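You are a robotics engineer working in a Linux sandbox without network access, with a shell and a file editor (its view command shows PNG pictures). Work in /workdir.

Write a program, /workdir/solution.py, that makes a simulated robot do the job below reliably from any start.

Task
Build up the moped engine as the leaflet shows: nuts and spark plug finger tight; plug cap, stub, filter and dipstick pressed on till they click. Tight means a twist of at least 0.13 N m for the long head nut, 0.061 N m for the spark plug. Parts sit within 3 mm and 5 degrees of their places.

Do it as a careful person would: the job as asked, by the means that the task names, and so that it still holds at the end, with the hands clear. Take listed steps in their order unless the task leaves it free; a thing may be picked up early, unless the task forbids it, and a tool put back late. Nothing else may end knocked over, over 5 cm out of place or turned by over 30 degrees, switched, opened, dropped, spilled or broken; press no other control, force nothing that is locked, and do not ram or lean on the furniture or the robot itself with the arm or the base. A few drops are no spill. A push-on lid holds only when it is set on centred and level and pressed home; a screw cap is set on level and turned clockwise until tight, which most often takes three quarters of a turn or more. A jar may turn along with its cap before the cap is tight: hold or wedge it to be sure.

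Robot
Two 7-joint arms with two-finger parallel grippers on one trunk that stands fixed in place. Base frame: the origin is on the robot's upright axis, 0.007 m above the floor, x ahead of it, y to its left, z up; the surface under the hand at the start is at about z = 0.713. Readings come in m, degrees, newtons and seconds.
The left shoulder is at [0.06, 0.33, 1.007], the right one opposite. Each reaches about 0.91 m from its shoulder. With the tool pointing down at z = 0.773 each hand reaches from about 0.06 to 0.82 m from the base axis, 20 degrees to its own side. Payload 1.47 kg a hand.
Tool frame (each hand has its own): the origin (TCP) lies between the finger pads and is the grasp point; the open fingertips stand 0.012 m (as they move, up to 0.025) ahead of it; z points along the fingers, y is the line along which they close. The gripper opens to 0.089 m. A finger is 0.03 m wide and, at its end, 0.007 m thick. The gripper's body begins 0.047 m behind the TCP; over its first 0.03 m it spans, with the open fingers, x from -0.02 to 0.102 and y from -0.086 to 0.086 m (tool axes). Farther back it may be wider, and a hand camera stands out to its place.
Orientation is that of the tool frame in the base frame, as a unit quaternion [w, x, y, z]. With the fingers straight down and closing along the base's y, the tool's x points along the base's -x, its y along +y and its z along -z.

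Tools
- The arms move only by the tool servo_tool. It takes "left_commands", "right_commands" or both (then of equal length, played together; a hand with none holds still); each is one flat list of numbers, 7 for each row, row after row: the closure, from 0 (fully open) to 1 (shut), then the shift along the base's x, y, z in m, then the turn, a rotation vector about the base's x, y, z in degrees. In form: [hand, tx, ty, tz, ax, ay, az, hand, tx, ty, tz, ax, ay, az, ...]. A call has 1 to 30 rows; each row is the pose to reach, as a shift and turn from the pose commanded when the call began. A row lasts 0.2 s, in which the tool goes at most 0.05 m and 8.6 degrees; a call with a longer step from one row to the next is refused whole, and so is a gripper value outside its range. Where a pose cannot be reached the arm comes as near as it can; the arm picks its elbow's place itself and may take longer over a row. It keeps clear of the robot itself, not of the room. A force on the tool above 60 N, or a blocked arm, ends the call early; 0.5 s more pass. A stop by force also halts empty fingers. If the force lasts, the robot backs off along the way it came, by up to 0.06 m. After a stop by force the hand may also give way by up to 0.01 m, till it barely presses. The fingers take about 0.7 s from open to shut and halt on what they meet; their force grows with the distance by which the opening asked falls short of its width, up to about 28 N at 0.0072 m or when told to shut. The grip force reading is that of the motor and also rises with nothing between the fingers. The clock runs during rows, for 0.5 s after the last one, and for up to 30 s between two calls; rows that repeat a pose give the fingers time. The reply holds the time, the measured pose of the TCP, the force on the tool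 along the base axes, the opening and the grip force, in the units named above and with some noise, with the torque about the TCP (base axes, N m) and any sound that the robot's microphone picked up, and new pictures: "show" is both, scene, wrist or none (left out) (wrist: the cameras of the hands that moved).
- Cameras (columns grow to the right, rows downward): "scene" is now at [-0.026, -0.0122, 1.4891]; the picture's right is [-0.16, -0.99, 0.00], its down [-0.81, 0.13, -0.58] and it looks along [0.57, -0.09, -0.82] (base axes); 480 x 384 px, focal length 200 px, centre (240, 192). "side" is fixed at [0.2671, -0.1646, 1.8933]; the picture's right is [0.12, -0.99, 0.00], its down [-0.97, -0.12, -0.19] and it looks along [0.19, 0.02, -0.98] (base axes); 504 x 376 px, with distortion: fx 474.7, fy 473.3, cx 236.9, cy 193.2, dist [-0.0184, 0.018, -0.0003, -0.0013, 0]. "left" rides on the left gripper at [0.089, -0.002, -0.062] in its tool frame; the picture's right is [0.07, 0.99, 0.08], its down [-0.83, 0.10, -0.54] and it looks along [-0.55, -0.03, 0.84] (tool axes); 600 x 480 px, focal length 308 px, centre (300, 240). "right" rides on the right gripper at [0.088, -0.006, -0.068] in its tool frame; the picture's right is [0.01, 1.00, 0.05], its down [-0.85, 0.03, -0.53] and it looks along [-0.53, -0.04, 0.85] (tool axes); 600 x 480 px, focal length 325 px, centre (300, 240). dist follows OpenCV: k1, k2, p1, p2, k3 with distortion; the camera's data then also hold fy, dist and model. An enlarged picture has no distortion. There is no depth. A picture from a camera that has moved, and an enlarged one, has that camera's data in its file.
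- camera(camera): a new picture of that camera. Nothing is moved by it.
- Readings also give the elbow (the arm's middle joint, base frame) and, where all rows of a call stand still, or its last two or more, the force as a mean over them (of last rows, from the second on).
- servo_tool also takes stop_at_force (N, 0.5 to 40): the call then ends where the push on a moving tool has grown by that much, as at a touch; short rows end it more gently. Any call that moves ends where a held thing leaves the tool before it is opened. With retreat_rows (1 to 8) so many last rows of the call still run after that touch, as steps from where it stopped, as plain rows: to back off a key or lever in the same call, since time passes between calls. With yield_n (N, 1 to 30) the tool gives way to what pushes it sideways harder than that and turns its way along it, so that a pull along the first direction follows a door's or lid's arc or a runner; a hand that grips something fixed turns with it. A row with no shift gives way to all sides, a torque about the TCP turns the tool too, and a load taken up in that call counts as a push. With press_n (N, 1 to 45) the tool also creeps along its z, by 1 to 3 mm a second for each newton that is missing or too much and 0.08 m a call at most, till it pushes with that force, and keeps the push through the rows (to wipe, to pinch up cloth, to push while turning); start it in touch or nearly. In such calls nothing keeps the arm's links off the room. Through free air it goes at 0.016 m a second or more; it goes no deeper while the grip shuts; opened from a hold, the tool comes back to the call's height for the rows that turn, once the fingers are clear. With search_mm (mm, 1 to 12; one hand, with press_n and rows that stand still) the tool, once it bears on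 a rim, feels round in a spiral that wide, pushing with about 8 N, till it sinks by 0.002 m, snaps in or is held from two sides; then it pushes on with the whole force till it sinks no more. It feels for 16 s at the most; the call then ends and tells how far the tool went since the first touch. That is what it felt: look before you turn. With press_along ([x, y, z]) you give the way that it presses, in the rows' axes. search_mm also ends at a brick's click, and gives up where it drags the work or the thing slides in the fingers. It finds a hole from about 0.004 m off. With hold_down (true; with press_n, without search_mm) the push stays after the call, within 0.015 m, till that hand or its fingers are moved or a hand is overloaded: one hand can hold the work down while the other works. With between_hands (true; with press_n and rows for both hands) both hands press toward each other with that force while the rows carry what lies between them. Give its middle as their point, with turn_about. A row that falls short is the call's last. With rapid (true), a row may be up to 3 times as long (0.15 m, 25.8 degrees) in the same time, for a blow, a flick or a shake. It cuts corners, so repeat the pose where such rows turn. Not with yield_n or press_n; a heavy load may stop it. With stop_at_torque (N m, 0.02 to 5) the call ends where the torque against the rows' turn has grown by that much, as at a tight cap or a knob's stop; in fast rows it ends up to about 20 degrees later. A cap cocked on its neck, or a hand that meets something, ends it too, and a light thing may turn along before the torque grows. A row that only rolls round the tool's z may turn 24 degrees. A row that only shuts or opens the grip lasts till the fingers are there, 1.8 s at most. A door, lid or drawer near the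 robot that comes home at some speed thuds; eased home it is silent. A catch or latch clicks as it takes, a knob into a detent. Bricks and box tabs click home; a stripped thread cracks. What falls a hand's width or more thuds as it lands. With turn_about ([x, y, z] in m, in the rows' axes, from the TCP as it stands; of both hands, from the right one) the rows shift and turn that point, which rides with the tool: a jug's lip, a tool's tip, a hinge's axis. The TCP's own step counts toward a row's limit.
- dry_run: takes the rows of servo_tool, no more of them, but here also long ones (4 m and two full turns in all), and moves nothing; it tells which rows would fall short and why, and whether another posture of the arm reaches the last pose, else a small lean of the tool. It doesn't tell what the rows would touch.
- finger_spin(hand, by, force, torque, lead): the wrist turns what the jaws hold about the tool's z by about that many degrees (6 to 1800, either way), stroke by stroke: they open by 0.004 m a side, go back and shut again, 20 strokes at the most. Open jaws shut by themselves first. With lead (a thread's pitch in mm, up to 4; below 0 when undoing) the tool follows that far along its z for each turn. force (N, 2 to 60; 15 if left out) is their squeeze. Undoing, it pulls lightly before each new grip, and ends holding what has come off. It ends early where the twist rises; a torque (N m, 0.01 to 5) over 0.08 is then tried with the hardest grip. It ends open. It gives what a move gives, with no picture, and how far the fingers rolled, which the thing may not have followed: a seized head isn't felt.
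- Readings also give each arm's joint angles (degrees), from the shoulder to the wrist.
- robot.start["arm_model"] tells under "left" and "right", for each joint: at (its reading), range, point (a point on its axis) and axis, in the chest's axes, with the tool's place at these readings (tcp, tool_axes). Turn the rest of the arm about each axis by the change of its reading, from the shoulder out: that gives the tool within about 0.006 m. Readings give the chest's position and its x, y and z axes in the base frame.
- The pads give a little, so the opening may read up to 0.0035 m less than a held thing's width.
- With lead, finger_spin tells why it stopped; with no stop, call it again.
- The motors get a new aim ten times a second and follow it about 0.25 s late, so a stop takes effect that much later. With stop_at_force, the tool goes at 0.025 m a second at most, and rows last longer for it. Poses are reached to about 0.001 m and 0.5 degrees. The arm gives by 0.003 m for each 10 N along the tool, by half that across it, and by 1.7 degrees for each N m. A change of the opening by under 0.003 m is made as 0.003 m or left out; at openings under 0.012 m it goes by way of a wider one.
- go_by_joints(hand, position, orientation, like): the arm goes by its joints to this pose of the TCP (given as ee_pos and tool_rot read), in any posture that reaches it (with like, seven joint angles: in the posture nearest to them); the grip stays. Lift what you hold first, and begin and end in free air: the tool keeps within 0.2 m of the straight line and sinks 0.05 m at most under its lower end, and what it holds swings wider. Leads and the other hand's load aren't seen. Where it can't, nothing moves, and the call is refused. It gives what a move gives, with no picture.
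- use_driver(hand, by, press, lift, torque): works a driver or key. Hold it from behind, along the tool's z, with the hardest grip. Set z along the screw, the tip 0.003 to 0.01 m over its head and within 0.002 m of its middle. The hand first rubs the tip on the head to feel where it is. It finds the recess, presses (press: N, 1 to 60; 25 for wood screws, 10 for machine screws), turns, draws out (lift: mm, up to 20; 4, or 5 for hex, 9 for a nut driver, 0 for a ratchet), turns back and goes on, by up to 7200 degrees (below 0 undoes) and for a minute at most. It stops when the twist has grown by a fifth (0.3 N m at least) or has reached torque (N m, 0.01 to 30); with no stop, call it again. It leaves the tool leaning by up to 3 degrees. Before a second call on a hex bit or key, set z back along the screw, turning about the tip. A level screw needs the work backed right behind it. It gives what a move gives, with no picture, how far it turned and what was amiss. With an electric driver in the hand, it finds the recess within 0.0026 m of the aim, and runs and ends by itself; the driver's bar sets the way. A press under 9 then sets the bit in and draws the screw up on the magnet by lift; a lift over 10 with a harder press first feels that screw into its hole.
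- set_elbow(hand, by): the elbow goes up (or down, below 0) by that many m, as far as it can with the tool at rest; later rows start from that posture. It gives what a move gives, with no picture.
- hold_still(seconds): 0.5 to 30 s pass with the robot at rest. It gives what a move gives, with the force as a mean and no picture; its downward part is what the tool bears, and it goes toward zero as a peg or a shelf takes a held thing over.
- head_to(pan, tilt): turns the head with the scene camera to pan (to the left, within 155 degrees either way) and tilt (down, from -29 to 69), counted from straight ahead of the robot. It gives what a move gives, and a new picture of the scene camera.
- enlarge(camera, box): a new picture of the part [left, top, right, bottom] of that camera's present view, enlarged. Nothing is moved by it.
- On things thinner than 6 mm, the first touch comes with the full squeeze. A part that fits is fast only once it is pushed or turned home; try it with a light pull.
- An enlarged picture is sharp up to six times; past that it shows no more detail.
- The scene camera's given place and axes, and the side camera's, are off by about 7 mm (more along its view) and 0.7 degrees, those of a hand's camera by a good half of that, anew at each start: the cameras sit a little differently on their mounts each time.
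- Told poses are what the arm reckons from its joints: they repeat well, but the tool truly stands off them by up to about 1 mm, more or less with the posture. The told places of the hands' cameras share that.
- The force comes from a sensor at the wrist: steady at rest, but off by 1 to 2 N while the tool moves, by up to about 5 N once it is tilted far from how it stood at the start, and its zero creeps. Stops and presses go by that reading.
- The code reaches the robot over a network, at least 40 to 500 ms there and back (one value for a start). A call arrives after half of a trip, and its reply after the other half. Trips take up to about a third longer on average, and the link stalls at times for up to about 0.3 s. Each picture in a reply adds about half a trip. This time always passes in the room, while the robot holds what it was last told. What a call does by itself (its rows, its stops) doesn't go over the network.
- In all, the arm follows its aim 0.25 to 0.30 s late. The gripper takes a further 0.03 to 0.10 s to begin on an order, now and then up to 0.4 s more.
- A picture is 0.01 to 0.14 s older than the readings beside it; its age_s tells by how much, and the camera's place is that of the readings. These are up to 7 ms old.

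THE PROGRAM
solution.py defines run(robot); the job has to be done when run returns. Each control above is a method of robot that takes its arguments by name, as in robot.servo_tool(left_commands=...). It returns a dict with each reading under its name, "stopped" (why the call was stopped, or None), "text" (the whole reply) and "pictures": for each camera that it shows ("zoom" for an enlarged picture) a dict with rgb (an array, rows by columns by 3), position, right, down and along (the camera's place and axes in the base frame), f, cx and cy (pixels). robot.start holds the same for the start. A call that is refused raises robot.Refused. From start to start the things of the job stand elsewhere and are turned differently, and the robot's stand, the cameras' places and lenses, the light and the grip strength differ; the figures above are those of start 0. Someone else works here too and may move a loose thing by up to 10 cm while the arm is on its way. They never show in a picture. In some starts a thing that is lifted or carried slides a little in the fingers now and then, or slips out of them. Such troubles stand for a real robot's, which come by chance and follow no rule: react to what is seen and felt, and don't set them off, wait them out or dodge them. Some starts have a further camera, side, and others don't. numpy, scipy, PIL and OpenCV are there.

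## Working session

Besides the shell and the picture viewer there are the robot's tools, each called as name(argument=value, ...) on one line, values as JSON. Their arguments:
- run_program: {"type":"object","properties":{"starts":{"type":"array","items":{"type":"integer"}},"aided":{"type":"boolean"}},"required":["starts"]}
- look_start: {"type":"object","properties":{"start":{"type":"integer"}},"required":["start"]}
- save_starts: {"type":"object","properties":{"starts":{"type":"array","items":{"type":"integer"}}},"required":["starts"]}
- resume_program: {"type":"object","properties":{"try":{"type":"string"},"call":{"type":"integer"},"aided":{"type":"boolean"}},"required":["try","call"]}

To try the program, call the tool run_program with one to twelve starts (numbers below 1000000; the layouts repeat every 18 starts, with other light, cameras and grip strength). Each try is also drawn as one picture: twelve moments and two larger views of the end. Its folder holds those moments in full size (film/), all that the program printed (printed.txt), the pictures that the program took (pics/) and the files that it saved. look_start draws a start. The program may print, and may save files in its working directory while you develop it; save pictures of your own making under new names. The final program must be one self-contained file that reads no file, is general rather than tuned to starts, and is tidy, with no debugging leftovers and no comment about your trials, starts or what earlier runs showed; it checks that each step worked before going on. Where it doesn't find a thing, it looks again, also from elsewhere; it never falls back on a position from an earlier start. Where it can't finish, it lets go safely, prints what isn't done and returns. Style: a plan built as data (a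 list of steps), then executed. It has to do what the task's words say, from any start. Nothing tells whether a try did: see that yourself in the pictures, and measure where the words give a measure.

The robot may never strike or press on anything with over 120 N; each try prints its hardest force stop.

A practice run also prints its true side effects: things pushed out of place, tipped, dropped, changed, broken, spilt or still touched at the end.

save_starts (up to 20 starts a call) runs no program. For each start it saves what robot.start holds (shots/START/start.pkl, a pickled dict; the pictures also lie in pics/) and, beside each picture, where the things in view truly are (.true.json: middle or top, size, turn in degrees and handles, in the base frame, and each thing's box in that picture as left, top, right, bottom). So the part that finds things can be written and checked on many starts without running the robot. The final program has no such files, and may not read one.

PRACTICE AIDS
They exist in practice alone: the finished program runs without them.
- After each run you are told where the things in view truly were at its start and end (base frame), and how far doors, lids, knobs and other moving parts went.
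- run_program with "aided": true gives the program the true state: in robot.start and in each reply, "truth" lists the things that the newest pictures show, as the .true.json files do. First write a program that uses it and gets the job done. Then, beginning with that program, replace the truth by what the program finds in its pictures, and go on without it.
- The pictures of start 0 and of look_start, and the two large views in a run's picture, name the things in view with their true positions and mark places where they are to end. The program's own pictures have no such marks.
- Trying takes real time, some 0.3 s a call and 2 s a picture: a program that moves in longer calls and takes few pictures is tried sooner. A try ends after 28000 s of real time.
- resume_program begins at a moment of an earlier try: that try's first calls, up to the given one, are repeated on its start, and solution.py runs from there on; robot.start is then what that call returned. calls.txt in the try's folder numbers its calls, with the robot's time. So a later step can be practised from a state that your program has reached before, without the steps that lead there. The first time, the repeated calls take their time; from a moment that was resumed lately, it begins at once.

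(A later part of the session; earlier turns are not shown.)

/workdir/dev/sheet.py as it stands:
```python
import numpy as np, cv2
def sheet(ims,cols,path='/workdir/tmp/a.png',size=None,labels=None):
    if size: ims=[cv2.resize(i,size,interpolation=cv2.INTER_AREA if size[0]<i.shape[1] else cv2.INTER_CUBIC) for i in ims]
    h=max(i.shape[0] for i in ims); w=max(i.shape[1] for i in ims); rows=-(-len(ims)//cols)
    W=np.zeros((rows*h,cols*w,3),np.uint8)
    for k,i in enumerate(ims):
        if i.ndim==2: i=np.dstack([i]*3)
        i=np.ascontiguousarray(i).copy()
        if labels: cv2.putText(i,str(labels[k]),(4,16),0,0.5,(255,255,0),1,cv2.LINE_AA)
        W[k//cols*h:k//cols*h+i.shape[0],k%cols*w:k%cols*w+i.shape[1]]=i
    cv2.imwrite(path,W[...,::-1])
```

```bash
cd /workdir && cat src/60_body.py src/70_arm.py
```

```text
# ---------------------------------------------------------------- the robot's body

FULL_GAP = 88.7 * MM
HALF_FINGER = 15 * MM


def fingertip(gap):
    """How far the fingertips stand ahead of the TCP at this opening."""
    return np.sqrt(0.055 ** 2 - (gap / 2 - 0.0089) ** 2) - 0.0308


def finger_boxes(gap):
    """Both fingers as boxes in the tool frame: low corner, high corner and the room that each should have (mm)."""
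    g, t = gap / 2 / MM, fingertip(gap) / MM
    one = [((-15, g, t - 16), (15, g + 8, t), 4), ((-15, g, t - 36), (15, g + 14, t - 16), 5),
           ((-15, g, t - 48), (15, g + 24, t - 36), 7), ((-8, g, -100), (8, g + 42, t - 48), 10)]
    return one + [((a[0], -b[1], a[2]), (b[0], -a[1], b[2]), room) for a, b, room in one]


PALM_BOXES = [((-20, -52, -90), (20, 52, -47), 10), ((-38, -55, -150), (38, 55, -77), 12),
              ((-52, -25, -125), (-25, 25, -85), 12)]


def balls(low, high, room, finest=12):
    """A box as balls along its surface: rows of centre, radius and the room that it should have (m)."""
    low, high = np.array(low, float), np.array(high, float)
    radius = min((high - low).min() / 2, finest)
    counts = np.ceil((high - low - 2 * radius) / (1.5 * radius + 2) - 1e-6).astype(int) + 1
    index = np.indices(counts).reshape(3, -1).T
    index = index[((index == 0) | (index == counts - 1)).any(1)]
    centres = low + radius + index / np.maximum(counts - 1, 1) * (high - low - 2 * radius)
    return np.c_[centres, np.tile((radius, room), (len(centres), 1))] * MM


@lru_cache
def hand_balls(gap, eye):
    stalk = np.c_[np.linspace((30 * MM, 0, -115 * MM), eye, 8), np.tile((8 * MM, 12 * MM), (8, 1))]
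    return np.concatenate([*(balls(*box, finest=box[2] - 2) for box in finger_boxes(gap)),
                           *(balls(*box) for box in PALM_BOXES), stalk, [[*eye, 21 * MM, 12 * MM]]])


@lru_cache
def finger_shape(gap):
    return Shape(bulk=[block(b[0] - a[0], b[1] - a[1], a[2], b[2], at=((a[0] + b[0]) / 2, (a[1] + b[1]) / 2))
                       for a, b, _ in finger_boxes(gap) + PALM_BOXES[:1]], size=MM)


def carried(poses, group):
    """A group of balls at each of the poses."""
    moved = np.tile(group, (len(poses), 1, 1))
    moved[..., :3] = group[:, :3] @ poses[:, :3, :3].transpose(0, 2, 1) + poses[:, None, :3, 3]
    return moved


class Chain:
    """An arm's kinematics, worked out for many sets of joint angles at once."""

    # Balls round the links: the joint that each is counted from, its offsets along joint axes, and its radius (mm).
    LINKS = [(0, {2: 80, 1: 60}, 60), (0, {2: 160, 1: 15}, 62), (0, {2: 230}, 58), (3, {}, 58), (3, {3: -65}, 58),
             (4, {4: -320, 3: -65}, 55), (4, {4: -260, 3: -40}, 55), (4, {4: -200, 3: -15}, 55),
             (4, {4: -140, 5: -20}, 55), (4, {4: -80, 5: -70}, 48), (4, {5: -65}, 55), (4, {}, 55),
             (6, {6: -90}, 52), (6, {6: -30}, 58)]

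    def __init__(self, model, chest):
        self.at = np.array(model["at"])
        self.low, self.high = np.array(model["range"]).T
        self.points, self.axes = apply(chest, model["point"]), unit(model["axis"]) @ chest[:3, :3].T
        self.tool = chest @ pose(Rotation.from_matrix(np.transpose(model["tool_axes"])).as_matrix(), model["tcp"])
        self.shoulder, self.sense = self.points[0], np.sign(self.axes[0, 2])

    def forward(self, joints):
        """The tool's poses, and the joints' points and axes."""
        T = np.tile(np.eye(4), (len(joints), 1, 1))
        points, axes = [], []
        for point, axis, by in zip(self.points, self.axes, np.radians(joints - self.at).T[:, :, None, None]):
            points.append(T[:, :3, :3] @ point + T[:, :3, 3])
            axes.append(T[:, :3, :3] @ axis)
            cross = np.cross(np.eye(3), axis)
            T[:, :3, :3] = T[:, :3, :3] @ (np.eye(3) + np.sin(by) * cross + (1 - np.cos(by)) * (cross @ cross))
            T[:, :3, 3] = points[-1] - T[:, :3, :3] @ point
        return T @ self.tool, np.stack(points, 1), np.stack(axes, 1)

    def rates(self, joints):
        T, points, axes = self.forward(joints)
        return T, np.concatenate([np.cross(axes, T[:, None, :3, 3] - points), 0.25 * axes], 2)

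    def solve(self, targets, joints, swivel=1.0, rounds=30):
        """Joint angles near the given ones that reach the targets, and whether they do."""
        joints, busy = np.array(joints, float), np.arange(len(joints))
        for _ in range(rounds):
            T, rates = self.rates(joints[busy])
            error = np.c_[targets[busy, :3, 3] - T[:, :3, 3], 0.25 * np.radians(turn_between(T, targets[busy]))]
            rates[:, 2] *= swivel
            step = rates @ np.linalg.solve(rates.transpose(0, 2, 1) @ rates + 1e-4 * np.eye(6), error[..., None])
            step = np.degrees(step[..., 0])
            joints[busy] += step / np.maximum(1, abs(step[:, :6]).max(1, keepdims=True) / 20)
            joints[:, :6] = joints.clip(self.low + 4, self.high - 4)[:, :6]
            busy = busy[norm(error, axis=1) > 0.3 * MM]
            if not len(busy):
                break
        return joints, ~np.isin(np.arange(len(joints)), busy)

    def postures(self, targets):
        """Ways to reach the targets: for each the number of its target, and its joint angles."""
        wrists = targets[:, :3, 3] - 0.25 * targets[:, :3, 2] - self.shoulder
        seeds = np.array([(k, self.sense * heading(wrist) - swivel, 10, swivel, 100, roll, bend, 0)
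                          for k, wrist in enumerate(wrists) if norm(wrist) < 0.73
                          for swivel in (0, -22, 22, -50, 50)
                          for roll, bend in ((0, 70), (0, -30), (-100, 60), (100, 60))]).reshape(-1, 8)
        index = seeds[:, 0].astype(int)
        if not len(index):
            return index, seeds[:, 1:]
        joints, reached = self.solve(targets[index], seeds[:, 1:], swivel=0)
        joints[:, 6] = (joints[:, 6] + 180) % 360 - 180
        index, joints = index[reached], joints[reached]
        distinct = np.unique(np.c_[index, joints // 15], axis=0, return_index=True)[1]
        return index[distinct], joints[distinct]

    def strain(self, joints):
        """0 for an easy posture, 1 where a joint is at its end or the arm can hardly move some way."""
        slack = np.minimum(joints - self.low, self.high - joints).min(1)
        agility = np.linalg.svd(self.rates(joints)[1], compute_uv=False)[:, -1]
        return np.maximum(1 - slack / 20, 1 - agility / 0.1).clip(0)

    def links(self, joints):
        _, points, axes = self.forward(joints)
        links = np.zeros((len(joints), len(self.LINKS), 5))
        for k, (joint, offsets, radius) in enumerate(self.LINKS):
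            links[:, k, :3] = points[:, joint] + sum(self.sense * by * MM * axes[:, a] for a, by in offsets.items())
            links[:, k, 3:] = radius * MM, 60 * MM
        return links


# ---------------------------------------------------------------- moving an arm

class Slipped(Trouble):
    """What the hand held has left it."""


def between(A, B, share):
    """The pose that far along the straight way from A to B."""
    change = Rotation.from_rotvec(share * turn_between(A, B), degrees=True).as_matrix()
    return pose(change @ A[:3, :3], A[:3, 3] + share * (B - A)[:3, 3])


def closure(gap):
    return float(np.clip(1 - gap / FULL_GAP, 0, 1))


class Arm:
    """One arm with its hand and camera: what it last read, and the ways to move it."""

    def __init__(self, robot, bench, name):
        self.robot, self.bench, self.name, self.side = robot, bench, name, 1 if name == "left" else -1
        start = robot.start
        self.chain = Chain(start["arm_model"][name], pose(np.transpose(start["chest axes"]), start["chest position"]))
        self.read(start)
        self.lens = start["pictures"][name]
        self.mounts, self.fix = [inv(self.tool) @ told_pose(self.lens)], np.eye(4)
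        self.eye = tuple(self.mounts[0][:3, 3])
        self.aim, self.closure = self.tool, closure(self.gap)
        self.held = self.grip = self.other = None

    def read(self, reply):
        self.reply = reply
        self.joints, self.force, self.torque, self.gap, (w, x, y, z), position = (
            np.array(reply[f"{self.name}_{key}"])[()]
            for key in ("joint angles", "wrist_force", "torque", "finger_gap", "tool_rot", "ee_pos"))
        self.force = np.array(reply.get(f"{self.name}_mean force", self.force))
        self.tool = pose(Rotation.from_quat([x, y, z, w]).as_matrix(), position)

    def call(self, control, aim=None, **arguments):
        """Runs a control, and keeps track of the commanded pose, round which the measured one scatters."""
        try:
            self.read(getattr(self.robot, control)(**arguments))
        except self.robot.Refused as refusal:
            raise Trouble(f"the {self.name} arm refused: {refusal}")
        arrived = aim is not None and not self.reply["stopped"] and norm((aim - self.tool)[:3, 3]) < 2 * MM
        self.aim = between(aim, self.tool, 0.4) if arrived else self.tool
        if self.held:
            self.held.pose = self.tool @ self.grip
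        return self.reply["stopped"]

    # ---- looking

    @property
    def mount(self):
        """The camera's told pose in the tool frame."""
        mounts = np.array(self.mounts)
        return pose(Rotation.from_matrix(mounts[:, :3, :3]).mean().as_matrix(), mounts[:, :3, 3].mean(0))

    def look(self, points=None):
        """A view from where the hand is: the whole picture, or as much of it as shows the points."""
        if points is None:
            picture = self.robot.camera(camera=self.name)["pictures"][self.name]
        else:
            whole = View(self.lens, self.tool @ self.mount @ self.fix)
            pixels = whole.project(points)
            half = whole.size * np.clip((np.ptp(pixels, axis=0) / whole.size).max(), 0.2, 1) / 2
            middle = ((pixels.min(0) + pixels.max(0)) / 2).clip(half, whole.size - half)
            box = np.r_[middle - half, middle + half].round(2).tolist()
            picture = self.robot.enlarge(camera=self.name, box=box)["pictures"]["zoom"]
        self.mounts.append(inv(self.tool) @ told_pose(picture))
        self.tool = told_pose(picture) @ inv(self.mount)
        return View(picture, told_pose(picture) @ self.fix, [Thing(finger_shape(self.gap), self.tool)])

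    # ---- room to move

    def hand(self, gap, part=None, grip=None):
        """The hand, with a part in it, as balls in the tool frame."""
        group = hand_balls(round(gap, 4), self.eye)
        if part is None:
            return group
        load = balls(part.shape.corners.min(0) / MM, part.shape.corners.max(0) / MM + 8 * Z, 4)
        return np.r_[group, carried(grip[None], load)[0]]

    def link_crowding(self, joints):
        """How near the arm's links come to the room and to the other arm, for each link in each posture."""
        links, other = self.chain.links(joints), self.other
        others = np.r_[other.chain.links(other.joints[None])[0, :, :4], [[*apply(other.tool, -0.07 * Z), 0.11]]]
        gaps = norm(links[:, :, None, :3] - others[:, :3], axis=3) - others[:, 3] - links[:, :, None, 3]
        return np.maximum(self.bench.crowding(links, [self.held]), 1 - gaps.min(2) / 0.15)

    def postures(self, ways):
        """For each way, a list of tool poses, the easiest joint angles to begin it in, and how hard it is then."""
        ways = np.array(ways)
        index, first = self.chain.postures(ways[:, 0])
        joints, hardness = first, np.zeros(len(index))
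        for k in range(ways.shape[1] if len(index) else 0):
            joints, reached = self.chain.solve(ways[index, k], joints)
            hardness = np.max([hardness, self.chain.strain(joints), self.link_crowding(joints).max(1), ~reached], 0)
        cost = np.where(hardness < 0.8, hardness ** 2, np.inf)
        cost += abs(first[:, 2]) / 500 + abs(first[:, 4]) / 1000 + abs(first - self.joints).max(1, initial=0) / 1500
        chosen, costs = np.zeros((len(ways), 7)), np.full(len(ways), np.inf)
        order = np.argsort(-cost)
        chosen[index[order]], costs[index[order]] = first[order], cost[order]
        return chosen, costs

    def costs(self, ways, gap, but=()):
        """How awkward each of the ways is for the hand, so far open, and for the arm; infinite if impossible."""
        ways, hand = np.array(ways), self.hand(gap)
        costs, live = np.zeros(len(ways)), np.arange(len(ways))
        for poses in ways.transpose(1, 0, 2, 3)[::-1]:
            costs[live] = np.maximum(costs[live], self.bench.crowding(carried(poses[live], hand), but).max(1))
            live = live[costs[live] < 0.85]
        total = np.full(len(ways), np.inf)
        if len(live):
            total[live] = costs[live] ** 2 + self.postures(ways[live])[1]
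        return total

    def lifted(self, joints):
        """Postures with the hand higher than in this one, and nearer to the shoulder where it has to be."""
        T = self.chain.forward(joints[None])[0][0]
        inward = unit((self.chain.shoulder - T[:3, 3]) * (1, 1, 0))
        found = []
        for rise in (0.06, 0.16, max(0.22, self.bench.height + 0.4 - T[2, 3])):
            targets = np.array([shift(rise * Z + by * inward) @ T for by in (0, 0.04, 0.1, 0.18, -0.08)])
            options, reached = self.chain.solve(targets, np.tile(joints, (len(targets), 1)), swivel=0)
            found += list(options[reached & (self.chain.strain(options) < 0.75)][:1])
        return found

    def route(self, goal):
        """Postures that lead to the goal through free air."""
        hand = self.hand(self.gap, self.held, self.grip).copy()
        hand[:, 4] = 50 * MM

        def crowding(joints):
            poses = self.chain.forward(joints)[0]
            return np.c_[self.link_crowding(joints), self.bench.crowding(carried(poses, hand), [self.held]).max(1)]

        allowed = np.maximum(crowding(np.array([self.joints, goal])).max(0) + 0.02, 0.5)
        near, far = self.lifted(self.joints), self.lifted(goal)
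        nodes = [self.joints, goal, *near, *far]
        for one, other in itertools.permutations(near[-1:] + far[-1:], 2):
            nodes += [np.r_[one[:4], other[4:]], np.r_[other[0], one[1:]]]
        for end, swing in itertools.product((self.joints, goal), (self.joints[0], goal[0], 25, 50)):
            nodes.append(np.r_[swing, -30, 0, 115, end[4:]])
        nodes = np.array(nodes)
        lengths = abs(nodes[:, None] - nodes).max(2) + 0.2 * norm(nodes[:, None] - nodes, axis=2) + 40
        clear = set()
        while True:
            onward = dijkstra(lengths, indices=1, return_predecessors=True)[1]
            if onward[0] < 0:
                raise Trouble(f"the {self.name} arm has no free way")
            path = [0]
            while path[-1] != 1:
                a, b = path[-1], onward[path[-1]]
                steps = np.linspace(nodes[a], nodes[b], int(lengths[a, b] / 5))
                if (a, b) not in clear and (crowding(steps) > allowed).any():
                    lengths[a, b] = lengths[b, a] = np.inf
                    break
                clear.add((a, b))
                path.append(b)
            else:
                return nodes[path[1:]]

    # ---- moves

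    def swing(self, goal):
        """Goes to a posture by the joints, in halves where the tool would stray far from the straight line."""
        poses = self.chain.forward(np.linspace(self.joints, goal, 15))[0]
        places = poses[:, :3, 3]
        if (norm(places - np.linspace(places[0], places[-1], 15), axis=1).max() > 0.16
                or places[:, 2].min() < places[[0, -1], 2].min() - 0.035):
            self.swing((self.joints + goal) / 2)
            return self.swing(goal)
        x, y, z, w = Rotation.from_matrix(poses[-1, :3, :3]).as_quat().tolist()
        stopped = self.call("go_by_joints", poses[-1], hand=self.name, position=places[-1].tolist(),
                            orientation=[w, x, y, z], like=goal.tolist())
        self.check(stopped)

    def travel(self, *way):
        """Goes through free air to the first of these poses, in a posture that suits the later ones too."""
        (goal,), (cost,) = self.postures([way])
        if np.isinf(cost):
            raise Trouble(f"the place is out of the {self.name} arm's reach")
        for joints in self.route(goal):
            self.swing(joints)

    def park(self):
        spot = shift(0.24, 0.32 * self.side, 1.15) @ turn(Z, 180) @ DOWN
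        if norm(spot - self.tool) > 0.05:
            self.travel(spot)

    def check(self, stopped):
        if self.held and (self.gap < 3 * MM or "left the tool" in str(stopped)):
            raise Slipped(f"the {self.held.kind.name} slipped out")
        if stopped:
            raise Trouble(f"the {self.name} arm stopped: {stopped}")

    def servo(self, poses, **options):
        rows = [[self.closure, *(T - self.aim)[:3, 3], *turn_between(self.aim, T)] for T in poses]
        options[f"{self.name}_commands"] = np.ravel(rows).round(5).tolist()
        return self.call("servo_tool", poses[-1], **options)

    def line(self, goal, speed):
        rows = max(norm((goal - self.aim)[:3, 3]) / (0.2 * speed), norm(turn_between(self.aim, goal)) / 7, 1)
        return [between(self.aim, goal, share) for share in np.linspace(0, 1, min(int(np.ceil(rows)), 30) + 1)[1:]]

    def move(self, goal, speed=0.12):
        self.check(self.servo(self.line(goal, speed)))

    def feel(self, goal, force=5, speed=0.025):
        """Goes straight toward a pose, and tells whether something was in the way."""
        stopped = self.servo(self.line(goal, speed), stop_at_force=force)
        self.check(stopped if "left the tool" in str(stopped) else None)
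        return bool(stopped)

    def set_gap(self, gap):
        self.closure = closure(gap)
        self.servo([self.aim])
```

```bash
cd /workdir && cat src/80_plan.py src/90_job.py; cat dev/build.py dev/harness.py dev/m_first.py
```

```text
# ---------------------------------------------------------------- the plan (mm in the engine's frame)

# How a part is held: at which heights, how wide it is there, how far the fingertips reach past that,
# and how far the hand may lean (degrees).
Hold = namedtuple("Hold", "heights width depth lean")

# seat: where the part ends; mouth: the height at which it meets what it goes onto;
# loose: how far above its seat it is guided well enough to be let go; fasten: what is done to it then.
Step = namedtuple("Step", "kind hold seat mouth loose fasten")

PLAN = [
    Step(BASE_GASKET, Hold([0.75], 58, 5, 42), (0, 0, DECK), STUD_TOP, 28, None),
    Step(BARREL, Hold([58], 60, 8, 30), (0, 0, 101.5), STUD_TOP, 3, None),
    Step(HEAD_GASKET, Hold([0.75], 58, 4, 20), (0, 0, 167.5), STUD_TOP, 9, None),
    Step(HEAD, Hold([12], 60, 7, 30), (0, 0, 169), STUD_TOP, 3, None),
    *(Step(WASHER, Hold([2], 15.3, 1.5, 10), (*stud, 190), STUD_TOP, 13, None) for stud in STUDS),
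    *(Step(NUT, Hold([16, 20], 15, 7, 55), (*stud, 194), STUD_TOP, 6, "screw") for stud in STUDS),
    Step(PLUG, Hold([48, 54], 12, 7, 55), (0, 0, 177), 190, 4, "screw"),
    Step(CAP, Hold([18, 24], 20.4, 9, 55), (0, 0, 215), 243, 10, "press"),
    Step(DIPSTICK, Hold([40, 46], 21.2, 8, 55), (*OIL_HOLE, 60), CASE_TOP, 8, "press"),
    Step(STUB, Hold([16], 36, 4, 20), (*INTAKE, 80.4), CASE_TOP, 2, "press"),
    Step(FILTER, Hold([34], 43.8, 9, 30), (*INTAKE, 99.8), 109.4, 2, "press"),
]

# Tool poses from which the left hand surveys the table, as x, y, z, yaw and lean; the right hand mirrors them.
SURVEY = [(0.36, 0.42, 1.05, 180, 35), (0.6, 0.42, 1.05, 180, 35), (0.66, 0.12, 1.08, 180, 38),
          (0.38, 0.1, 1.05, 180, 28), (0.5, 0.2, 1.05, 100, 10), (0.45, 0.24, 1.08, 20, 5),
          (0.5, 0.22, 1.05, 260, 0), (0.58, 0.03, 1.08, 230, 20)]


# ---------------------------------------------------------------- doing the job

OPENING = 9 * MM


def hand_pose(yaw, lean):
    """Fingers down, then leaning with the camera on the upper side if the lean is positive."""
    return turn(Z, yaw) @ turn(Y, lean) @ DOWN


def grasp_pose(point, yaw, lean, width, depth):
    """The tool pose with the point amid the pads, whose lowest corner is then that far below it."""
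    slope, side = np.tan(np.radians(abs(lean))) + 1e-9, np.copysign(1, lean)
    chord = -depth * slope, min(depth / slope, 2 * HALF_FINGER * np.hypot(1, slope) - depth * slope)
    corner = point - depth * Z - side * np.mean(chord) * hand_pose(yaw, 0)[:3, 0]
    return shift(corner) @ hand_pose(yaw, lean) @ shift(side * HALF_FINGER, 0, -fingertip(width))


def raised(T, by):
    return shift(by * Z) @ T


class Job:
    def __init__(self, robot):
        self.robot, self.bench = robot, Bench()
        self.arms = right, left = [Arm(robot, self.bench, name) for name in ("right", "left")]
        right.other, left.other = left, right
        self.mounted = []

    def overview(self):
        picture = self.robot.head_to(pan=0, tilt=52)["pictures"]["scene"]
        return View(picture, told_pose(picture))

    def sweep(self, arm):
        """Views of the table from all round that arm's side."""
        views = []
        arm.other.park()
        arm.set_gap(FULL_GAP)
        for x, y, z, yaw, lean in SURVEY:
            options = [[shift(x, arm.side * (y - by), z) @ hand_pose(arm.side * yaw, lean)] for by in (0, 0.07, 0.14)]
            costs = arm.costs(options, FULL_GAP) + (0, 0.1, 0.2)
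            if np.isfinite(costs.min()):
                arm.travel(*options[costs.argmin()])
                views.append(arm.look())
        arm.park()
        return views

    def survey(self):
        bench, views, spots = self.bench, [], []
        bench.find_table(self.overview())
        bench.unexplored = [Thing(Shape(bulk=[block(700, 1200, 0, 220)], size=MM), bench.table.pose)]
        for arm in self.arms:
            arm.park()
        overview = self.overview()
        bench.find_table(overview)
        for arm in self.arms:
            own = self.sweep(arm)
            arm.fix, seen = calibrate(own)
            for view in own:
                view.camera = view.camera @ arm.fix
            views += own
            spots += list(seen)
        bench.find_engine(views, np.array(spots))
        bench.find_leaflet(overview, views)
        bench.find_table(overview, views)
        bench.find_kit(views)
        bench.unexplored = []

    def view_of(self, part):
        """Takes a hand to where its camera sees the part from close by."""
        poses = [shift(part.middle) @ hand_pose(yaw, lean) @ shift(-0.02, 0, -distance)
                 for distance in (0.13, 0.22) for lean in (20, 0, 40) for yaw in range(0, 360, 30)]
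        points = apply(part.pose, part.shape.corners[::5])
        extra = np.repeat([0, 0.1, 0.1, 0.2, 0.3, 0.3], 12)
        for k, T in enumerate(poses):
            eye = apply(T, self.arms[0].eye)
            extra[k] += 3 * np.any([t.hides(points, eye, -MM) for t in self.bench.things(part)], 0).mean()
        costs = np.array([arm.costs([[T] for T in poses], FULL_GAP) + extra for arm in self.arms])
        which, k = np.unravel_index(costs.argmin(), costs.shape)
        arm = self.arms[which]
        arm.other.park()
        arm.travel(poses[k])
        return arm, arm.look(part.middle + grid(*[part.shape.radius + 0.01] * 2))

    def inspect(self, part):
        """Looks at a part from close by and corrects its pose. Returns the view, or None if it is not there."""
        arm, view = self.view_of(part)
        bench = self.bench
        rest = round(angle(part.pose[:3, 2], Z)), (apply(part.pose, part.shape.corners)[:, 2].min() - bench.height) / MM
        fit = bench.recognise(part.kind, part.middle, [view], [rest], 8 * MM, bench.things(part))
        note("locate", part, fit, [view])
        self.last = arm
        if fit.score > 0.45:
            part.pose = fit.pose
            return view

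    def look_round(self, arm):
        """Whole views from above where the hand is."""
        views, place = [], np.r_[arm.tool[:2, 3], self.bench.height]
        for lean in (35, 10, -5):
            options = [[shift(place) @ hand_pose(yaw, lean) @ shift(-0.3 * Z)] for yaw in range(0, 360, 30)]
            costs = arm.costs(options, FULL_GAP)
            if np.isfinite(costs.min()):
                arm.travel(*options[costs.argmin()])
                arm.set_gap(FULL_GAP)
                views.append(arm.look())
        return views

    def locate(self, kind):
        """A loose part of that kind, and a close view of it."""
        bench = self.bench
        for look in (None, lambda: self.look_round(self.last), lambda: sum(map(self.sweep, self.arms), [])):
            if look:
                leads = [Thing(bench.shape(kind), fit.pose, kind) for fit in bench.find(kind, look(), 1)[:2] if fit.score > 0.2]
                bench.parts += leads
            else:
                leads = [part for part in bench.all_of(kind) if part not in self.mounted][:1]
            for k, part in enumerate(leads):
                view = self.inspect(part)
                if view:
                    bench.parts = [p for p in bench.parts if p not in leads[k + 1:]]
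                    return part, view
                bench.parts.remove(part)
        raise Trouble(f"no {kind.name} is to be seen")

    def seat(self, step):
        return self.bench.engine.pose @ shift(np.multiply(step.seat, self.bench.size))

    def grasps(self, part, hold):
        """Families of tool poses that grip the part where it rests; those of one family hold it alike."""
        size, axis = self.bench.size, part.pose[:3, 2]
        if abs(axis[2]) < 0.7:
            families, bottom = [[heading(axis)], [heading(axis) + 180]], apply(part.pose, part.shape.corners)[:, 2].min()
        else:
            families, bottom = [heading(part.pose[:, 0]) + np.arange(0, 360, part.kind.period or 15)], self.bench.height
        for yaws, z, lean in itertools.product(families, hold.heights, (0, 10, 20, 30, 42, 54, -10, -20)):
            if abs(lean) <= hold.lean:
                point = apply(part.pose, z * size * Z)
                depth = min(hold.depth * size, point[2] - bottom - 0.5 * MM)
                yield 0.25 * (lean / hold.lean) ** 2, [grasp_pose(point, y, lean, hold.width * size, depth) for y in yaws]

    @staticmethod
    def pick_way(grasp):
        return [grasp @ shift(-by * Z) for by in (0.06, 0.025, 0.003)] + [raised(grasp, 0.004)]

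    def seat_way(self, step, tool):
        size = self.bench.size
        clear = (step.mouth - step.seat[2]) * size
        return [raised(tool, by) for by in (clear + 0.03, clear, (clear + step.loose * size) / 2, step.loose * size)]

    def choose(self, part, step):
        """The easiest way to take the part to its seat: the arm, its grasp, and the part's pose in the seat."""
        gap, options = step.hold.width * self.bench.size + OPENING, []
        seats = [self.seat(step) @ turn(Z, by) for by in range(0, 360, 180 if part.kind.period == 180 else 15)]
        extra, families = zip(*self.grasps(part, step.hold))
        for arm in self.arms:
            picks = arm.costs([self.pick_way(g) for family in families for g in family], gap, [part])
            for cost, family, pick in zip(extra, families, picks.reshape(len(families), -1)):
                if np.isfinite(pick.min()):
                    grasp = family[pick.argmin()]
                    put = arm.costs([self.seat_way(step, seat @ inv(part.pose) @ grasp) for seat in seats], gap, [part])
                    options.append((cost + pick.min() + put.min(), arm, grasp, seats[put.argmin()]))
        return min(options, key=lambda option: option[0], default=(np.inf, None, None, None))

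    def pick(self, arm, part, grasp, hold, view):
        bench, width = self.bench, hold.width * self.bench.size
        arm.other.park()
        arm.set_gap(width + OPENING)
        arm.travel(*self.pick_way(grasp))
        views = [view, arm.look(part.middle + grid(*[part.shape.radius + 0.005] * 2))]
        fit = refine(part.shape, part.pose, views, (3, 3, 1, 0, 0, 5), screens=bench.things(part))
        note("hover", part, fit, views)
        if likeness(part.shape, fit.pose, views[1:], bench.things(part)) < 0.35:
            raise Trouble(f"the {part.kind.name} has been moved")
        grasp, part.pose = fit.pose @ inv(part.pose) @ grasp, fit.pose
        arm.move(grasp @ shift(-0.03 * Z))
        if arm.feel(raised(grasp, 3 * MM), 4):
            arm.move(grasp @ shift(-0.06 * Z))
            raise Trouble(f"something is in the way to the {part.kind.name}")
        if arm.feel(grasp, 3, 0.008):
            arm.move(raised(arm.tool, 0.6 * MM))
        arm.set_gap(0)
        print("  gripped", round(arm.gap / bench.size, 1), arm.force)
        if abs(arm.gap - width) > 4 * MM:
            arm.set_gap(width + OPENING)
            arm.move(raised(arm.tool, 0.05))
            raise Trouble(f"the fingers missed the {part.kind.name}")
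        arm.held, arm.grip = part, inv(arm.tool) @ part.pose
        arm.grip[1, 3] -= apply(arm.grip, hold.heights[0] * bench.size * Z)[1]
        arm.move(raised(arm.tool, 0.03), 0.06)

    def measure_grip(self, arm, view):
        part = arm.held
        fit = refine(part.shape, arm.tool @ arm.grip, [view], (1, 0.3, 1, 1, 3, 1), screens=self.bench.things(part),
                     axes=arm.tool[:3, :3])
        note("grip", part, fit, [view], arm.tool)
        arm.grip, part.pose = inv(arm.tool) @ fit.pose, fit.pose

    def insert(self, arm, step, seat):
        bench, part = self.bench, arm.held
        clear, loose = (step.mouth - step.seat[2]) * bench.size, step.loose * bench.size
        arm.travel(*self.seat_way(step, seat @ inv(arm.grip)))
        view = arm.look(np.r_[apply(seat, grid(0.04, 0.04) + clear / 2 * Z), apply(part.pose, part.shape.corners)])
        self.measure_grip(arm, view)
        fit = refine(bench.engine.shape, bench.engine.pose, [view], (0.5, 0.5, 0.3, 0, 0, 0.1), 1.5 * MM,
                     bench.things(bench.engine), count=2500)
        note("engine", bench.engine, fit, [view])
        if fit.score > 0.4:
            seat = fit.pose @ inv(bench.engine.pose) @ seat
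        tool = seat @ inv(arm.grip)
        heights = np.arange(loose, -3 * MM, -0.5 * MM)
        poses = np.array([raised(tool, h) for h in heights])
        crowded = np.max([bench.crowding(carried(poses, arm.hand(gap)), [part]).max(1)
                          for gap in (arm.gap, arm.gap + OPENING)], 0) > 0.8
        lowest = heights[max(crowded.argmax() - 1, 0) if crowded.any() else -1]
        arm.move(raised(tool, clear + 10 * MM))
        arm.move(raised(tool, clear + 3 * MM))
        for aside in [0 * X, *disc(0.9 * MM, 0, 5)]:
            if aside.any():
                arm.move(raised(shift(aside) @ tool, height + 2.5 * MM))
            touched = arm.feel(raised(shift(aside) @ tool, lowest), 4, 0.012)
            height = (part.pose - seat)[2, 3]
            print("  touched", touched, "lowest", round(lowest / MM, 1), "at", ((part.pose - seat)[:3, 3] / MM).round(1), arm.force)
            if not touched or height < (clear - 3 * MM if step.fasten else loose):
                break
        note("in", part, None, [arm.look(part.middle + grid(0.04, 0.04))])
        arm.held = None
        arm.set_gap(step.hold.width * bench.size + OPENING)
        arm.move(raised(tool, clear + 0.04), 0.08)
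        part.pose = seat
        self.confirm(arm, part, seat, clear)

    def confirm(self, arm, part, seat, clear):
        bench = self.bench
        view = arm.look(part.middle + grid(0.04, 0.04))
        poses = [seat @ turn(Z, by) for by in (range(0, 60, 10) if part.kind.period == 60 else [0])]
        fit = search(part.shape, poses, np.arange(-4 * MM, clear, 0.5 * MM)[:, None] * Z, [view], 0.6 * MM, bench.things(part), 200)[0]
        fit = refine(part.shape, fit.pose, [view], (0.3, 0.3, 2, 1, 1, 3), 1.5 * MM, screens=bench.things(part))
        part.pose = seat
        note("after", part, fit, [view])
        part.pose = fit.pose

    def do(self, step):
        for attempt in range(3):
            try:
                part, view = self.locate(step.kind)
                cost, arm, grasp, seat = self.choose(part, step)
                if np.isinf(cost):
                    raise Trouble("no grasp")
                print("  plan", round(cost, 2), arm.name, grasp[:3, 2].round(2), (seat @ inv(part.pose) @ grasp)[:3, [0, 2]].T.round(2).ravel())
                self.pick(arm, part, grasp, step.hold, view)
                self.insert(arm, step, seat)
                self.mounted.append(part)
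                return
            except Trouble as trouble:
                print("  TROUBLE", trouble)
                for arm in self.arms:
                    if arm.held and isinstance(trouble, Slipped):
                        self.last = arm
                        self.bench.parts.remove(arm.held)
                        arm.held = None
                    elif arm.held:
                        raise
        raise Trouble("gave up")


"""build.py main.py [state.pkl]"""
import sys,glob,zlib,base64,pickle
s=''.join(open(f).read() for f in sorted(glob.glob('/workdir/src/*.py')))
if len(sys.argv)>1:
    st=None
    if len(sys.argv)>2:
        raw=open(sys.argv[2],'rb').read(); st=base64.b64encode(zlib.compress(raw)).decode(); print('call',pickle.loads(raw)['n'])
    s+=f'\nSTATE = {st!r}\n'+open('/workdir/dev/harness.py').read()+open(sys.argv[1]).read()
compile(s,'solution.py','exec'); open('/workdir/solution.py','w').write(s)
import pickle, base64, zlib, time, traceback, io
np.set_printoptions(suppress=True, linewidth=200, precision=4)
DEV = dict(n=0, t=0, k=0, t0=time.time())
import builtins
LOG = open('log.txt', 'w')
def print(*a, file=None, flush=True):
    builtins.print(*a, file=file or LOG, flush=True)
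class Spy:
    def __init__(self, robot): self._r = robot; self.start = robot.start; self.Refused = robot.Refused; self.log = open('spy.txt', 'w')
    def __getattr__(self, name):
        f = getattr(self._r, name)
        def g(**kw):
            DEV['n'] += 1
            try: r = f(**kw)
            except self._r.Refused as ex:
                print(f"  [{DEV['n']}] {name} REFUSED {ex}"); raise
            DEV['t'] = r.get('time_s', DEV['t']); DEV['truth'] = r.get('truth') or DEV.get('truth')
            h = kw.get('hand') or ('left' if 'left_commands' in kw else 'right')
            short = {k: (np.round(v[-7:], 4).tolist(), len(v) // 7) if k.endswith('commands') else np.round(v, 3).tolist() if isinstance(v, list) else v for k, v in kw.items()}
            std = ('text', 'pictures', 'truth', 'time_s', 'chest position', 'chest axes', 'head pan, tilt')
            extra = {k: v for k, v in r.items() if k not in std and not k.startswith(('left_', 'right_', 'stopped ')) and 'joints allow' not in k and v is not None}
            own = {k[len(h) + 1:]: v for k, v in r.items() if k.startswith(h + '_') and 'elbow' not in k}
            print(DEV['n'], DEV['t'], name, short, '->', own, extra, file=self.log, flush=True)
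            if name not in ('camera', 'enlarge', 'head_to') and extra: print(f"  [{DEV['n']}]", ' | '.join(f"{'' if k == 'stopped' else k + ': '}{str(v).split('; the commanded')[0]}" for k, v in extra.items()).replace('the force on the tool changed by as much as was asked', 'F').replace('stopped in ', ''), own.get('wrist_force'))
            if name == 'go_by_joints' and abs(np.array(kw['like']) - own['joint angles']).max() > 12: print('  POSTURE', short['like'], own['joint angles'])
            return r
        return g
def note(tag, thing, fit, views, frame=np.eye(4)):
    DEV['k'] += 1; name = f"n{DEV['n']:04d}_{DEV['k']:03d}_{tag}"
    if fit is not None:
        d = (apply(fit.pose, thing.shape.middle) - thing.middle) @ frame[:3, :3] / MM
        print(f"  {name} {fit.score:.2f}", d.round(1), (turn_between(thing.pose, fit.pose) @ frame[:3, :3]).round(1))
    v = views[-1]; im = np.ascontiguousarray(v.rgb).copy()
    for T, col in ((thing.pose, (255, 0, 255)),) + (((fit.pose, (0, 255, 0)),) if fit is not None else ()):
        for u, w in outline(thing.shape, T, v, 2500 if thing.kind is None else 400, [t for t in DEV['job'].bench.things(thing)])[1]: im[int(w), int(u)] = col
    cv2.imwrite(name + '.jpg', im[..., ::-1], [1, 92])
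    pickle.dump(dict(tag=tag, kind=thing.kind and thing.kind.name, pose=thing.pose, fit=fit and tuple(fit), frame=frame, size=DEV['job'].bench.size,
                     things=[(t.kind and t.kind.name, t.pose) for t in DEV['job'].bench.things(thing)], engine=DEV['job'].bench.engine.pose, truth=DEV.get('truth'),
                     views=[dict(rgb=x.rgb, f=x.f, cx=x.centre[0], cy=x.centre[1], camera=x.camera, tool=x.screens[0].pose, gap=2 * abs(x.screens[0].shape.corners[:8, 1]).min()) for x in views]), open(name + '.pkl', 'wb'))
def save_state(job, tag):
    b = job.bench
    def th(t, drawing): return (t.shape.radius / Shape(**drawing).radius, t.pose)
    st = dict(size=b.size, table=b.table.pose, engine=b.engine.pose, leaflet=th(b.leaflet, LEAFLET), parts=[(p.kind.name, *th(p, p.kind.drawing)) for p in b.parts],
              mounted=[b.parts.index(p) for p in job.mounted], arms=[(a.mount, a.fix, a.closure, a.eye, a.lens['f'], vars(a.chain)) for a in job.arms], n=DEV['n'])
    pickle.dump(st, open(f'state_{tag}.pkl', 'wb'))
def load_state(robot, st):
    K = {k.name: k for k in globals().values() if isinstance(k, Kind)}
    job = Job.__new__(Job); job.robot = robot; b = job.bench = Bench(); b.size = st['size']
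    b.table, b.walls = Thing(Shape(**TABLE, size=MM), st['table']), Thing(Shape(**WALLS, size=MM), st['table'])
    b.engine, b.leaflet = Thing(Shape(**ENGINE, size=b.size), st['engine']), Thing(Shape(**LEAFLET, size=st['leaflet'][0]), st['leaflet'][1])
    b.parts = [Thing(Shape(**K[n].drawing, size=s), T, K[n]) for n, s, T in st['parts']]
    job.mounted = [b.parts[k] for k in st['mounted']]; job.arms = []; DEV['n'] = st['n']; r = robot.hold_still(seconds=0.5)
    for name, (mount, fix, cl, eye, f, chain) in zip(('right', 'left'), st['arms']):
        a = Arm.__new__(Arm); a.robot, a.bench, a.name, a.side = robot, b, name, 1 if name == 'left' else -1
        a.chain = Chain.__new__(Chain); vars(a.chain).update(chain); a.read(r); a.lens = dict(rgb=np.zeros((480, 600, 3), 'u1'), f=f, cx=300, cy=240)
        a.mounts, a.fix, a.eye, a.closure, a.held, a.grip = [mount] * 20, fix, eye, cl, None, None; job.arms.append(a)
    job.arms[0].other, job.arms[1].other = job.arms[::-1]
    return job
def begin(robot):
    robot = Spy(robot)
    if STATE: job = DEV['job'] = load_state(robot, pickle.loads(zlib.decompress(base64.b64decode(STATE))))
    else:
        job = DEV['job'] = Job(robot); job.survey(); save_state(job, 0)
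        print('survey', DEV['n'], DEV['t'], round(job.bench.size / MM, 3), job.bench.engine.pose[:3, 3], len(job.bench.parts))
    return job
def steps(job, upto=99):
    for k in range(len(job.mounted), min(upto, len(PLAN))):
        print(f"STEP {k} {PLAN[k].kind.name} call {DEV['n']} t {DEV['t']} real {time.time() - DEV['t0']:.0f}", flush=True)
        try: job.do(PLAN[k])
        except Trouble as ex:
            print('TROUBLE', ex, [f.name for f in traceback.extract_tb(ex.__traceback__)]); return False
        save_state(job, k + 1)
    return True
def run(robot):
    job = begin(robot); steps(job, 9)
```

```bash
cd /workdir && ls runs | tail -30; ls runs/013_start23; cat dev/lg.sh dev/spy.sh dev/show.py dev/fake.py dev/t_plan.py dev/load.py dev/state.py; cat shots/0/pics/*scene*.true.json | head -c 2500
```

```text
003_start0
005_start4
006_start5
007_start4
008_start0
008_start1
008_start13
009_start18
009_start19
009_start20
009_start21
009_start22
009_start23
009_start24
009_start25
009_start26
009_start27
009_start28
009_start29
010_start30
010_start31
010_start32
010_start33
010_start34
010_start35
011_start23
011_start29
012_start29
013_start23
013_start29
calls.txt
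film
film.png
log.txt
n0042_001_locate.jpg
n0042_001_locate.pkl
n0044_002_locate.jpg
n0044_002_locate.pkl
n0046_003_locate.jpg
n0046_003_locate.pkl
pics
printed.txt
solution.py
spy.txt
state_0.pkl
#!/bin/bash
# lg.sh run [from-step-regexp] : compact log, one line per step
sed -n "/${2:-.}/,\$p" /workdir/runs/$1/log.txt | sed -E 's/n0*([0-9]+)_[0-9]+_//; s/ +/ /g; s/\[ /[/g; s/ \]/]/g; s/-0\.([] ])/0\1/g; s/\.([] ])/\1/g; s/\b0\./\./g; s/ \((left|right) hand\)//; s/, /,/g' | tr '\n' ';' | sed 's/STEP/\nSTEP/g'; echo
#!/bin/bash
# spy.sh run from to
awk -v a=$2 -v b=$3 '$1>=a && $1<=b' /workdir/runs/$1/spy.txt | sed -E "s/'tool_rot': \[[^]]*\], //; s/, 'joint angles': \[[^]]*\]//; s/\"(left|right) joints allow[^]]*\],? ?//; s/; the commanded.*//; s/'position.*'like'//; s/['{}]//g; s/_commands//; s/wrist_force/F/; s/finger_//; s/grasp_force/gf/; s/servo_tool //; s/the force on the tool changed by as much as was asked/force/; s/, / /g" | cut -c1-${4:-260}
"""show.py cols width files..."""
import sys,cv2; sys.path.insert(0,'/workdir/dev')
from sheet import sheet
c,w=int(sys.argv[1]),int(sys.argv[2]); F=sys.argv[3:]
sheet([cv2.imread(f)[...,::-1] for f in F],c,size=(w,w*4//5),labels=[f.split('start')[-1][:-4] for f in F])
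exec(open('/workdir/dev/state.py').read())
class Fake:
    class Refused(Exception): pass
    def __init__(s,start): s.start=start
def fake_job(s):
    d=wide_data(s); job=Job(Fake(d['start'])); b0=pickle.load(open(f'/workdir/data/bench_{s}.pkl','rb')); b=job.bench
    for k in('table','walls','leaflet','size'): setattr(b,k,getattr(b0,k))
    b.engine=Thing(Shape(**ENGINE,size=b.size),b0.engine.pose)
    b.parts=[Thing(b.shape(KINDS[n]),T,KINDS[n]) for n,T in pickle.load(open(f'/workdir/data/parts_{s}.pkl','rb'))]
    for a in job.arms:
        def swing(goal,a=a):
            a.joints=goal; a.tool=a.chain.forward(goal[None])[0][0]; a.swings+=1
        a.swing=swing; a.swings=0
    return job
exec(open('/workdir/dev/fake.py').read())
for s in map(int,sys.argv[1:]):
    job=fake_job(s); t0=time.time(); out=f'{s}'
    for a in job.arms: a.park(); out+=f' park{a.swings}'
    for step in PLAN:
        part=next(p for p in job.bench.all_of(step.kind) if p not in job.mounted)
        cost,arm,grasp,seat=job.choose(part,step)
        out+=f" {step.kind.name.split()[-1][:3]}:"+('--' if np.isinf(cost) else f"{arm.name[0]}{cost:.1f}".replace('0.','.'))
        part.pose=job.seat(step); job.mounted.append(part)
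    print(out,round(time.time()-t0),flush=True)
import glob,sys,pickle,time,os
os.environ['OPENBLAS_NUM_THREADS']=os.environ['OMP_NUM_THREADS']='1'
sys.path.insert(0,'/workdir/dev')
from sheet import sheet
for f in sorted(glob.glob('/workdir/src/*.py')): exec(compile(open(f).read(),f,'exec'))
np.set_printoptions(suppress=True,linewidth=170,precision=4)
def survey_data(s): return pickle.load(open(f'/workdir/data/survey_{s}.pkl','rb'))
CAL=pickle.load(open('/workdir/data/cal.pkl','rb')) if os.path.exists('/workdir/data/cal.pkl') else {}
def mkview(s,c):
    v=View(c,told_pose(c)@CAL[s,c['cam']]['fix']); v.tool=told_pose(c)@inv(CAL[s,c['cam']]['mount']); v.c=c; return v
def draw(view,items,n=500,screens=(),up=1,gain=1):
    im=np.clip(view.rgb*float(gain),0,255).astype('u1')
    if up>1: im=cv2.resize(im,None,fx=up,fy=up,interpolation=cv2.INTER_CUBIC)
    for k,(shape,T) in enumerate(items):
        for u,v in outline(shape,T,view,n,screens)[1]*up: im[int(v),int(u)]=[(0,255,0),(255,255,0),(0,255,255),(255,0,255)][k%4]
    return im
def plane_view(view,origin,ax,ay,half,res=0.1,gridmm=5):
    """picture resampled on a plane, mm grid"""
    a=np.arange(-half[0],half[0],res); b=np.arange(half[1],-half[1],-res)
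    P=np.asarray(origin)+MM*(a[None,:,None]*ax+b[:,None,None]*ay); im=sample(view.rgb,view.project(P)).copy()
    for t in np.arange(-300,300,gridmm):
        i=int(round((t+half[0])/res)); j=int(round((half[1]-t)/res)); col=(255,255,0) if t==0 else (0,255,255) if t%(2*gridmm)==0 else (0,160,0)
        if 0<=i<im.shape[1]: im[::5,i]=col
        if 0<=j<im.shape[0]: im[j,::5]=col
    return im
def geo4():
    L=pickle.load(open('/workdir/tmp/geo4.pkl','rb')); fix=calibrate([View(c,told_pose(c)) for c in L[:10]])[0]
    return [View(c,told_pose(c)@fix) for c in L]
def tri(*obs):
    A=0;b=0
    for v,uv in obs:
        d=v.rays(np.array([uv],float))[0]; M=np.eye(3)-np.outer(d,d); A=A+M; b=b+M@v.eye
    P=np.linalg.solve(A,b); return P
def onz(v,uv,z):
    d=v.rays(np.array([uv],float))[0]; return v.eye+d*(z-v.eye[2])/d[2]
def wide_data(s): return pickle.load(open(f'/workdir/data/wide_{s}.pkl','rb'))
TRUE={'base gasket':'base gasket','copper head gasket':'copper head gasket','cylinder barrel':'finned cylinder barrel','cylinder head':'cylinder head','washer':'thick washer','head nut':'long head nut','spark plug':'spark plug','plug cap':'spark plug cap','dipstick':'oil dipstick','intake stub':'intake stub','air filter':'air filter'}
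exec(open('/workdir/dev/load.py').read())
KINDS={k.name:k for k in globals().values() if isinstance(k,Kind)}
def load_views(s):
    d=wide_data(s); c=d['log'][0]; ov=View(c,told_pose(c))
    V=[mkview(s,c) for c in d['log'] if c['tag']=='survey']
    for v in V: v.screens=[Thing(finger_shape(v.c['gap']),v.tool)]
    return d,ov,V
{"time_s": 0.0, "things": [{"name": "base gasket", "centre": [0.379, 0.221, 0.729], "size": [0.071, 0.06, 0.002], "yaw": 72.0, "tilt": 0, "foot_top_z": [0.728, 0.73], "box": [158, 216, 179, 231]}, {"name": "finned cylinder barrel", "centre": [0.395, -0.002, 0.747], "size": [0.1, 0.063, 0.069], "yaw": 68.0, "tilt": 0, "foot_top_z": [0.713, 0.782], "box": [207, 199, 234, 222]}, {"name": "copper head gasket", "centre": [0.362, 0.108, 0.729], "size": [0.067, 0.06, 0.002], "yaw": -100.0, "tilt": 0, "foot_top_z": [0.728, 0.73], "box": [187, 217, 205, 230]}, {"name": "cylinder head", "centre": [0.551, 0.169, 0.73], "size": [0.099, 0.063, 0.033], "yaw": 130.0, "tilt": 0, "foot_top_z": [0.713, 0.746], "box": [169, 178, 194, 200]}, {"name": "thick washer", "centre": [0.354, -0.354, 0.732], "size": [0.016, 0.016, 0.004], "yaw": -71.0, "tilt": 0, "foot_top_z": [0.73, 0.734]}, {"name": "thick washer", "centre": [0.358, -0.401, 0.732], "size": [0.016, 0.016, 0.004], "yaw": -102.0, "tilt": 0, "foot_top_z": [0.73, 0.734]}, {"name": "thick washer", "centre": [0.36, -0.449, 0.732], "size": [0.016, 0.016, 0.004], "yaw": -68.0, "tilt": 0, "foot_top_z": [0.73, 0.734]}, {"name": "thick washer", "centre": [0.362, -0.497, 0.732], "size": [0.016, 0.016, 0.004], "yaw": -72.0, "tilt": 0, "foot_top_z": [0.73, 0.734]}, {"name": "long head nut", "centre": [0.501, -0.26, 0.72], "size": [0.014, 0.016, 0.028], "yaw": 113.0, "tilt": 90, "foot_top_z": [0.713, 0.727]}, {"name": "long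 head nut", "centre": [0.423, -0.149, 0.72], "size": [0.014, 0.016, 0.028], "yaw": -57.0, "tilt": 90, "foot_top_z": [0.713, 0.727]}, {"name": "long head nut", "centre": [0.657, -0.553, 0.72], "size": [0.014, 0.016, 0.028], "yaw": -27.0, "tilt": 90, "foot_top_z": [0.713, 0.727]}, {"name": "long head nut", "centre": [0.395, -0.22, 0.72], "size": [0.014, 0.016, 0.028], "yaw": -37.0, "tilt": 90, "foot_top_z": [0.713, 0.727]}, {"name": "spark plug", "centre": [0.539, -0.504, 0.722], "size": [0.023, 0.02, 0.069], "yaw": 178.0, "tilt": 95, "foot_top_z": [0.709, 0.735], "box": [312, 172, 326, 177]}, {"name": "spark plug cap", "centre": [0.346, -0.248, 0.724], "size": [0.021, 0.021, 0.046], "yaw": 56.0, "tilt": 90, "foot_top_z": [0.713, 0.734], "box": [274, 212, 285, 220]}, {"name": "intake stub", "centre": [0.69, -0.128, 0.728], "size": [0.038, 0.038, 0.03], "yaw": -50.0, "tilt": 0, "foot_top_z": [0.713, 0.743], "box": [237, 157, 243, 163]}, {"name": "air filter", "centre": [0.626, -0.27, 0.737], "size": [0.046, 0.046, 0
```

View /workdir/start0/pics/000_scene.png

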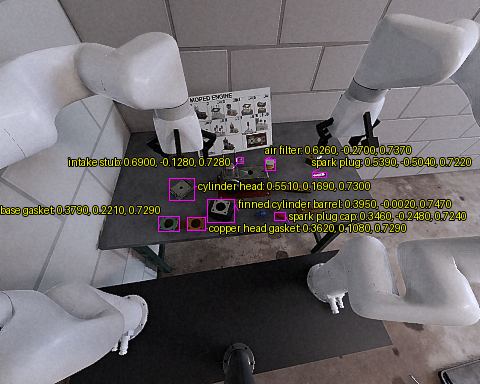

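```bash
cd /workdir && ls runs/ | head; ls runs/00[1-7]*/pics | head -80; ls tmp | head -80
```

```text
002_start0
003_start0
005_start4
006_start5
007_start4
008_start0
008_start1
008_start13
009_start18
009_start19
runs/002_start0/pics:
000_left.json
000_left.png
000_right.json
000_right.png
000_scene.json
000_scene.png
000_side.json
000_side.png
001_scene.json
001_scene.png
002_zoom.json
002_zoom.png
003_zoom.json
003_zoom.png
004_zoom.json
004_zoom.png
005_zoom.json
005_zoom.png

runs/003_start0/pics:
000_left.json
000_left.png
000_right.json
000_right.png
000_scene.json
000_scene.png
000_side.json
000_side.png
002_right.json
002_right.png
002_scene.json
002_scene.png
003_zoom.json
003_zoom.png
005_scene.json
005_scene.png
006_zoom.json
006_zoom.png
007_scene.json
007_scene.png
008_zoom.json
008_zoom.png
009_zoom.json
009_zoom.png

runs/005_start4/pics:
000_left.json
000_left.png
000_right.json
000_right.png
000_scene.json
000_scene.png
000_side.json
000_side.png
005_right.json
005_right.png
007_right.json
007_right.png
010_right.json
010_right.png
012_right.json
012_right.png
015_right.json
015_right.png
017_right.json
017_right.png
020_right.json
020_right.png
022_right.json
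022_right.png
025_right.json
025_right.png
027_right.json
027_right.png
030_zoom.json
030_zoom.png
031_zoom.json
031_zoom.png
033_zoom.json
a.png
b.png
eng4.pkl
geo4.pkl
m18.png
m19.png
m20.png
m21.png
m22.png
m23.png
m24.png
m25.png
m26.png
m27.png
m28.png
m29.png
m30.png
m31.png
m32.png
m33.png
m34.png
m35.png
map18.png
map19.png
map20.png
map21.png
map22.png
map23.png
map24.png
map25.png
map26.png
map27.png
map28.png
map29.png
map30.png
map31.png
map32.png
map33.png
map34.png
map35.png
o1
o2
r.py
side0.png
side1.png
```

```bash
cd /workdir && python3 dev/show.py 2 800 runs/002_start0/pics/00[2-5]_zoom.png
```

```text
(no output)
```

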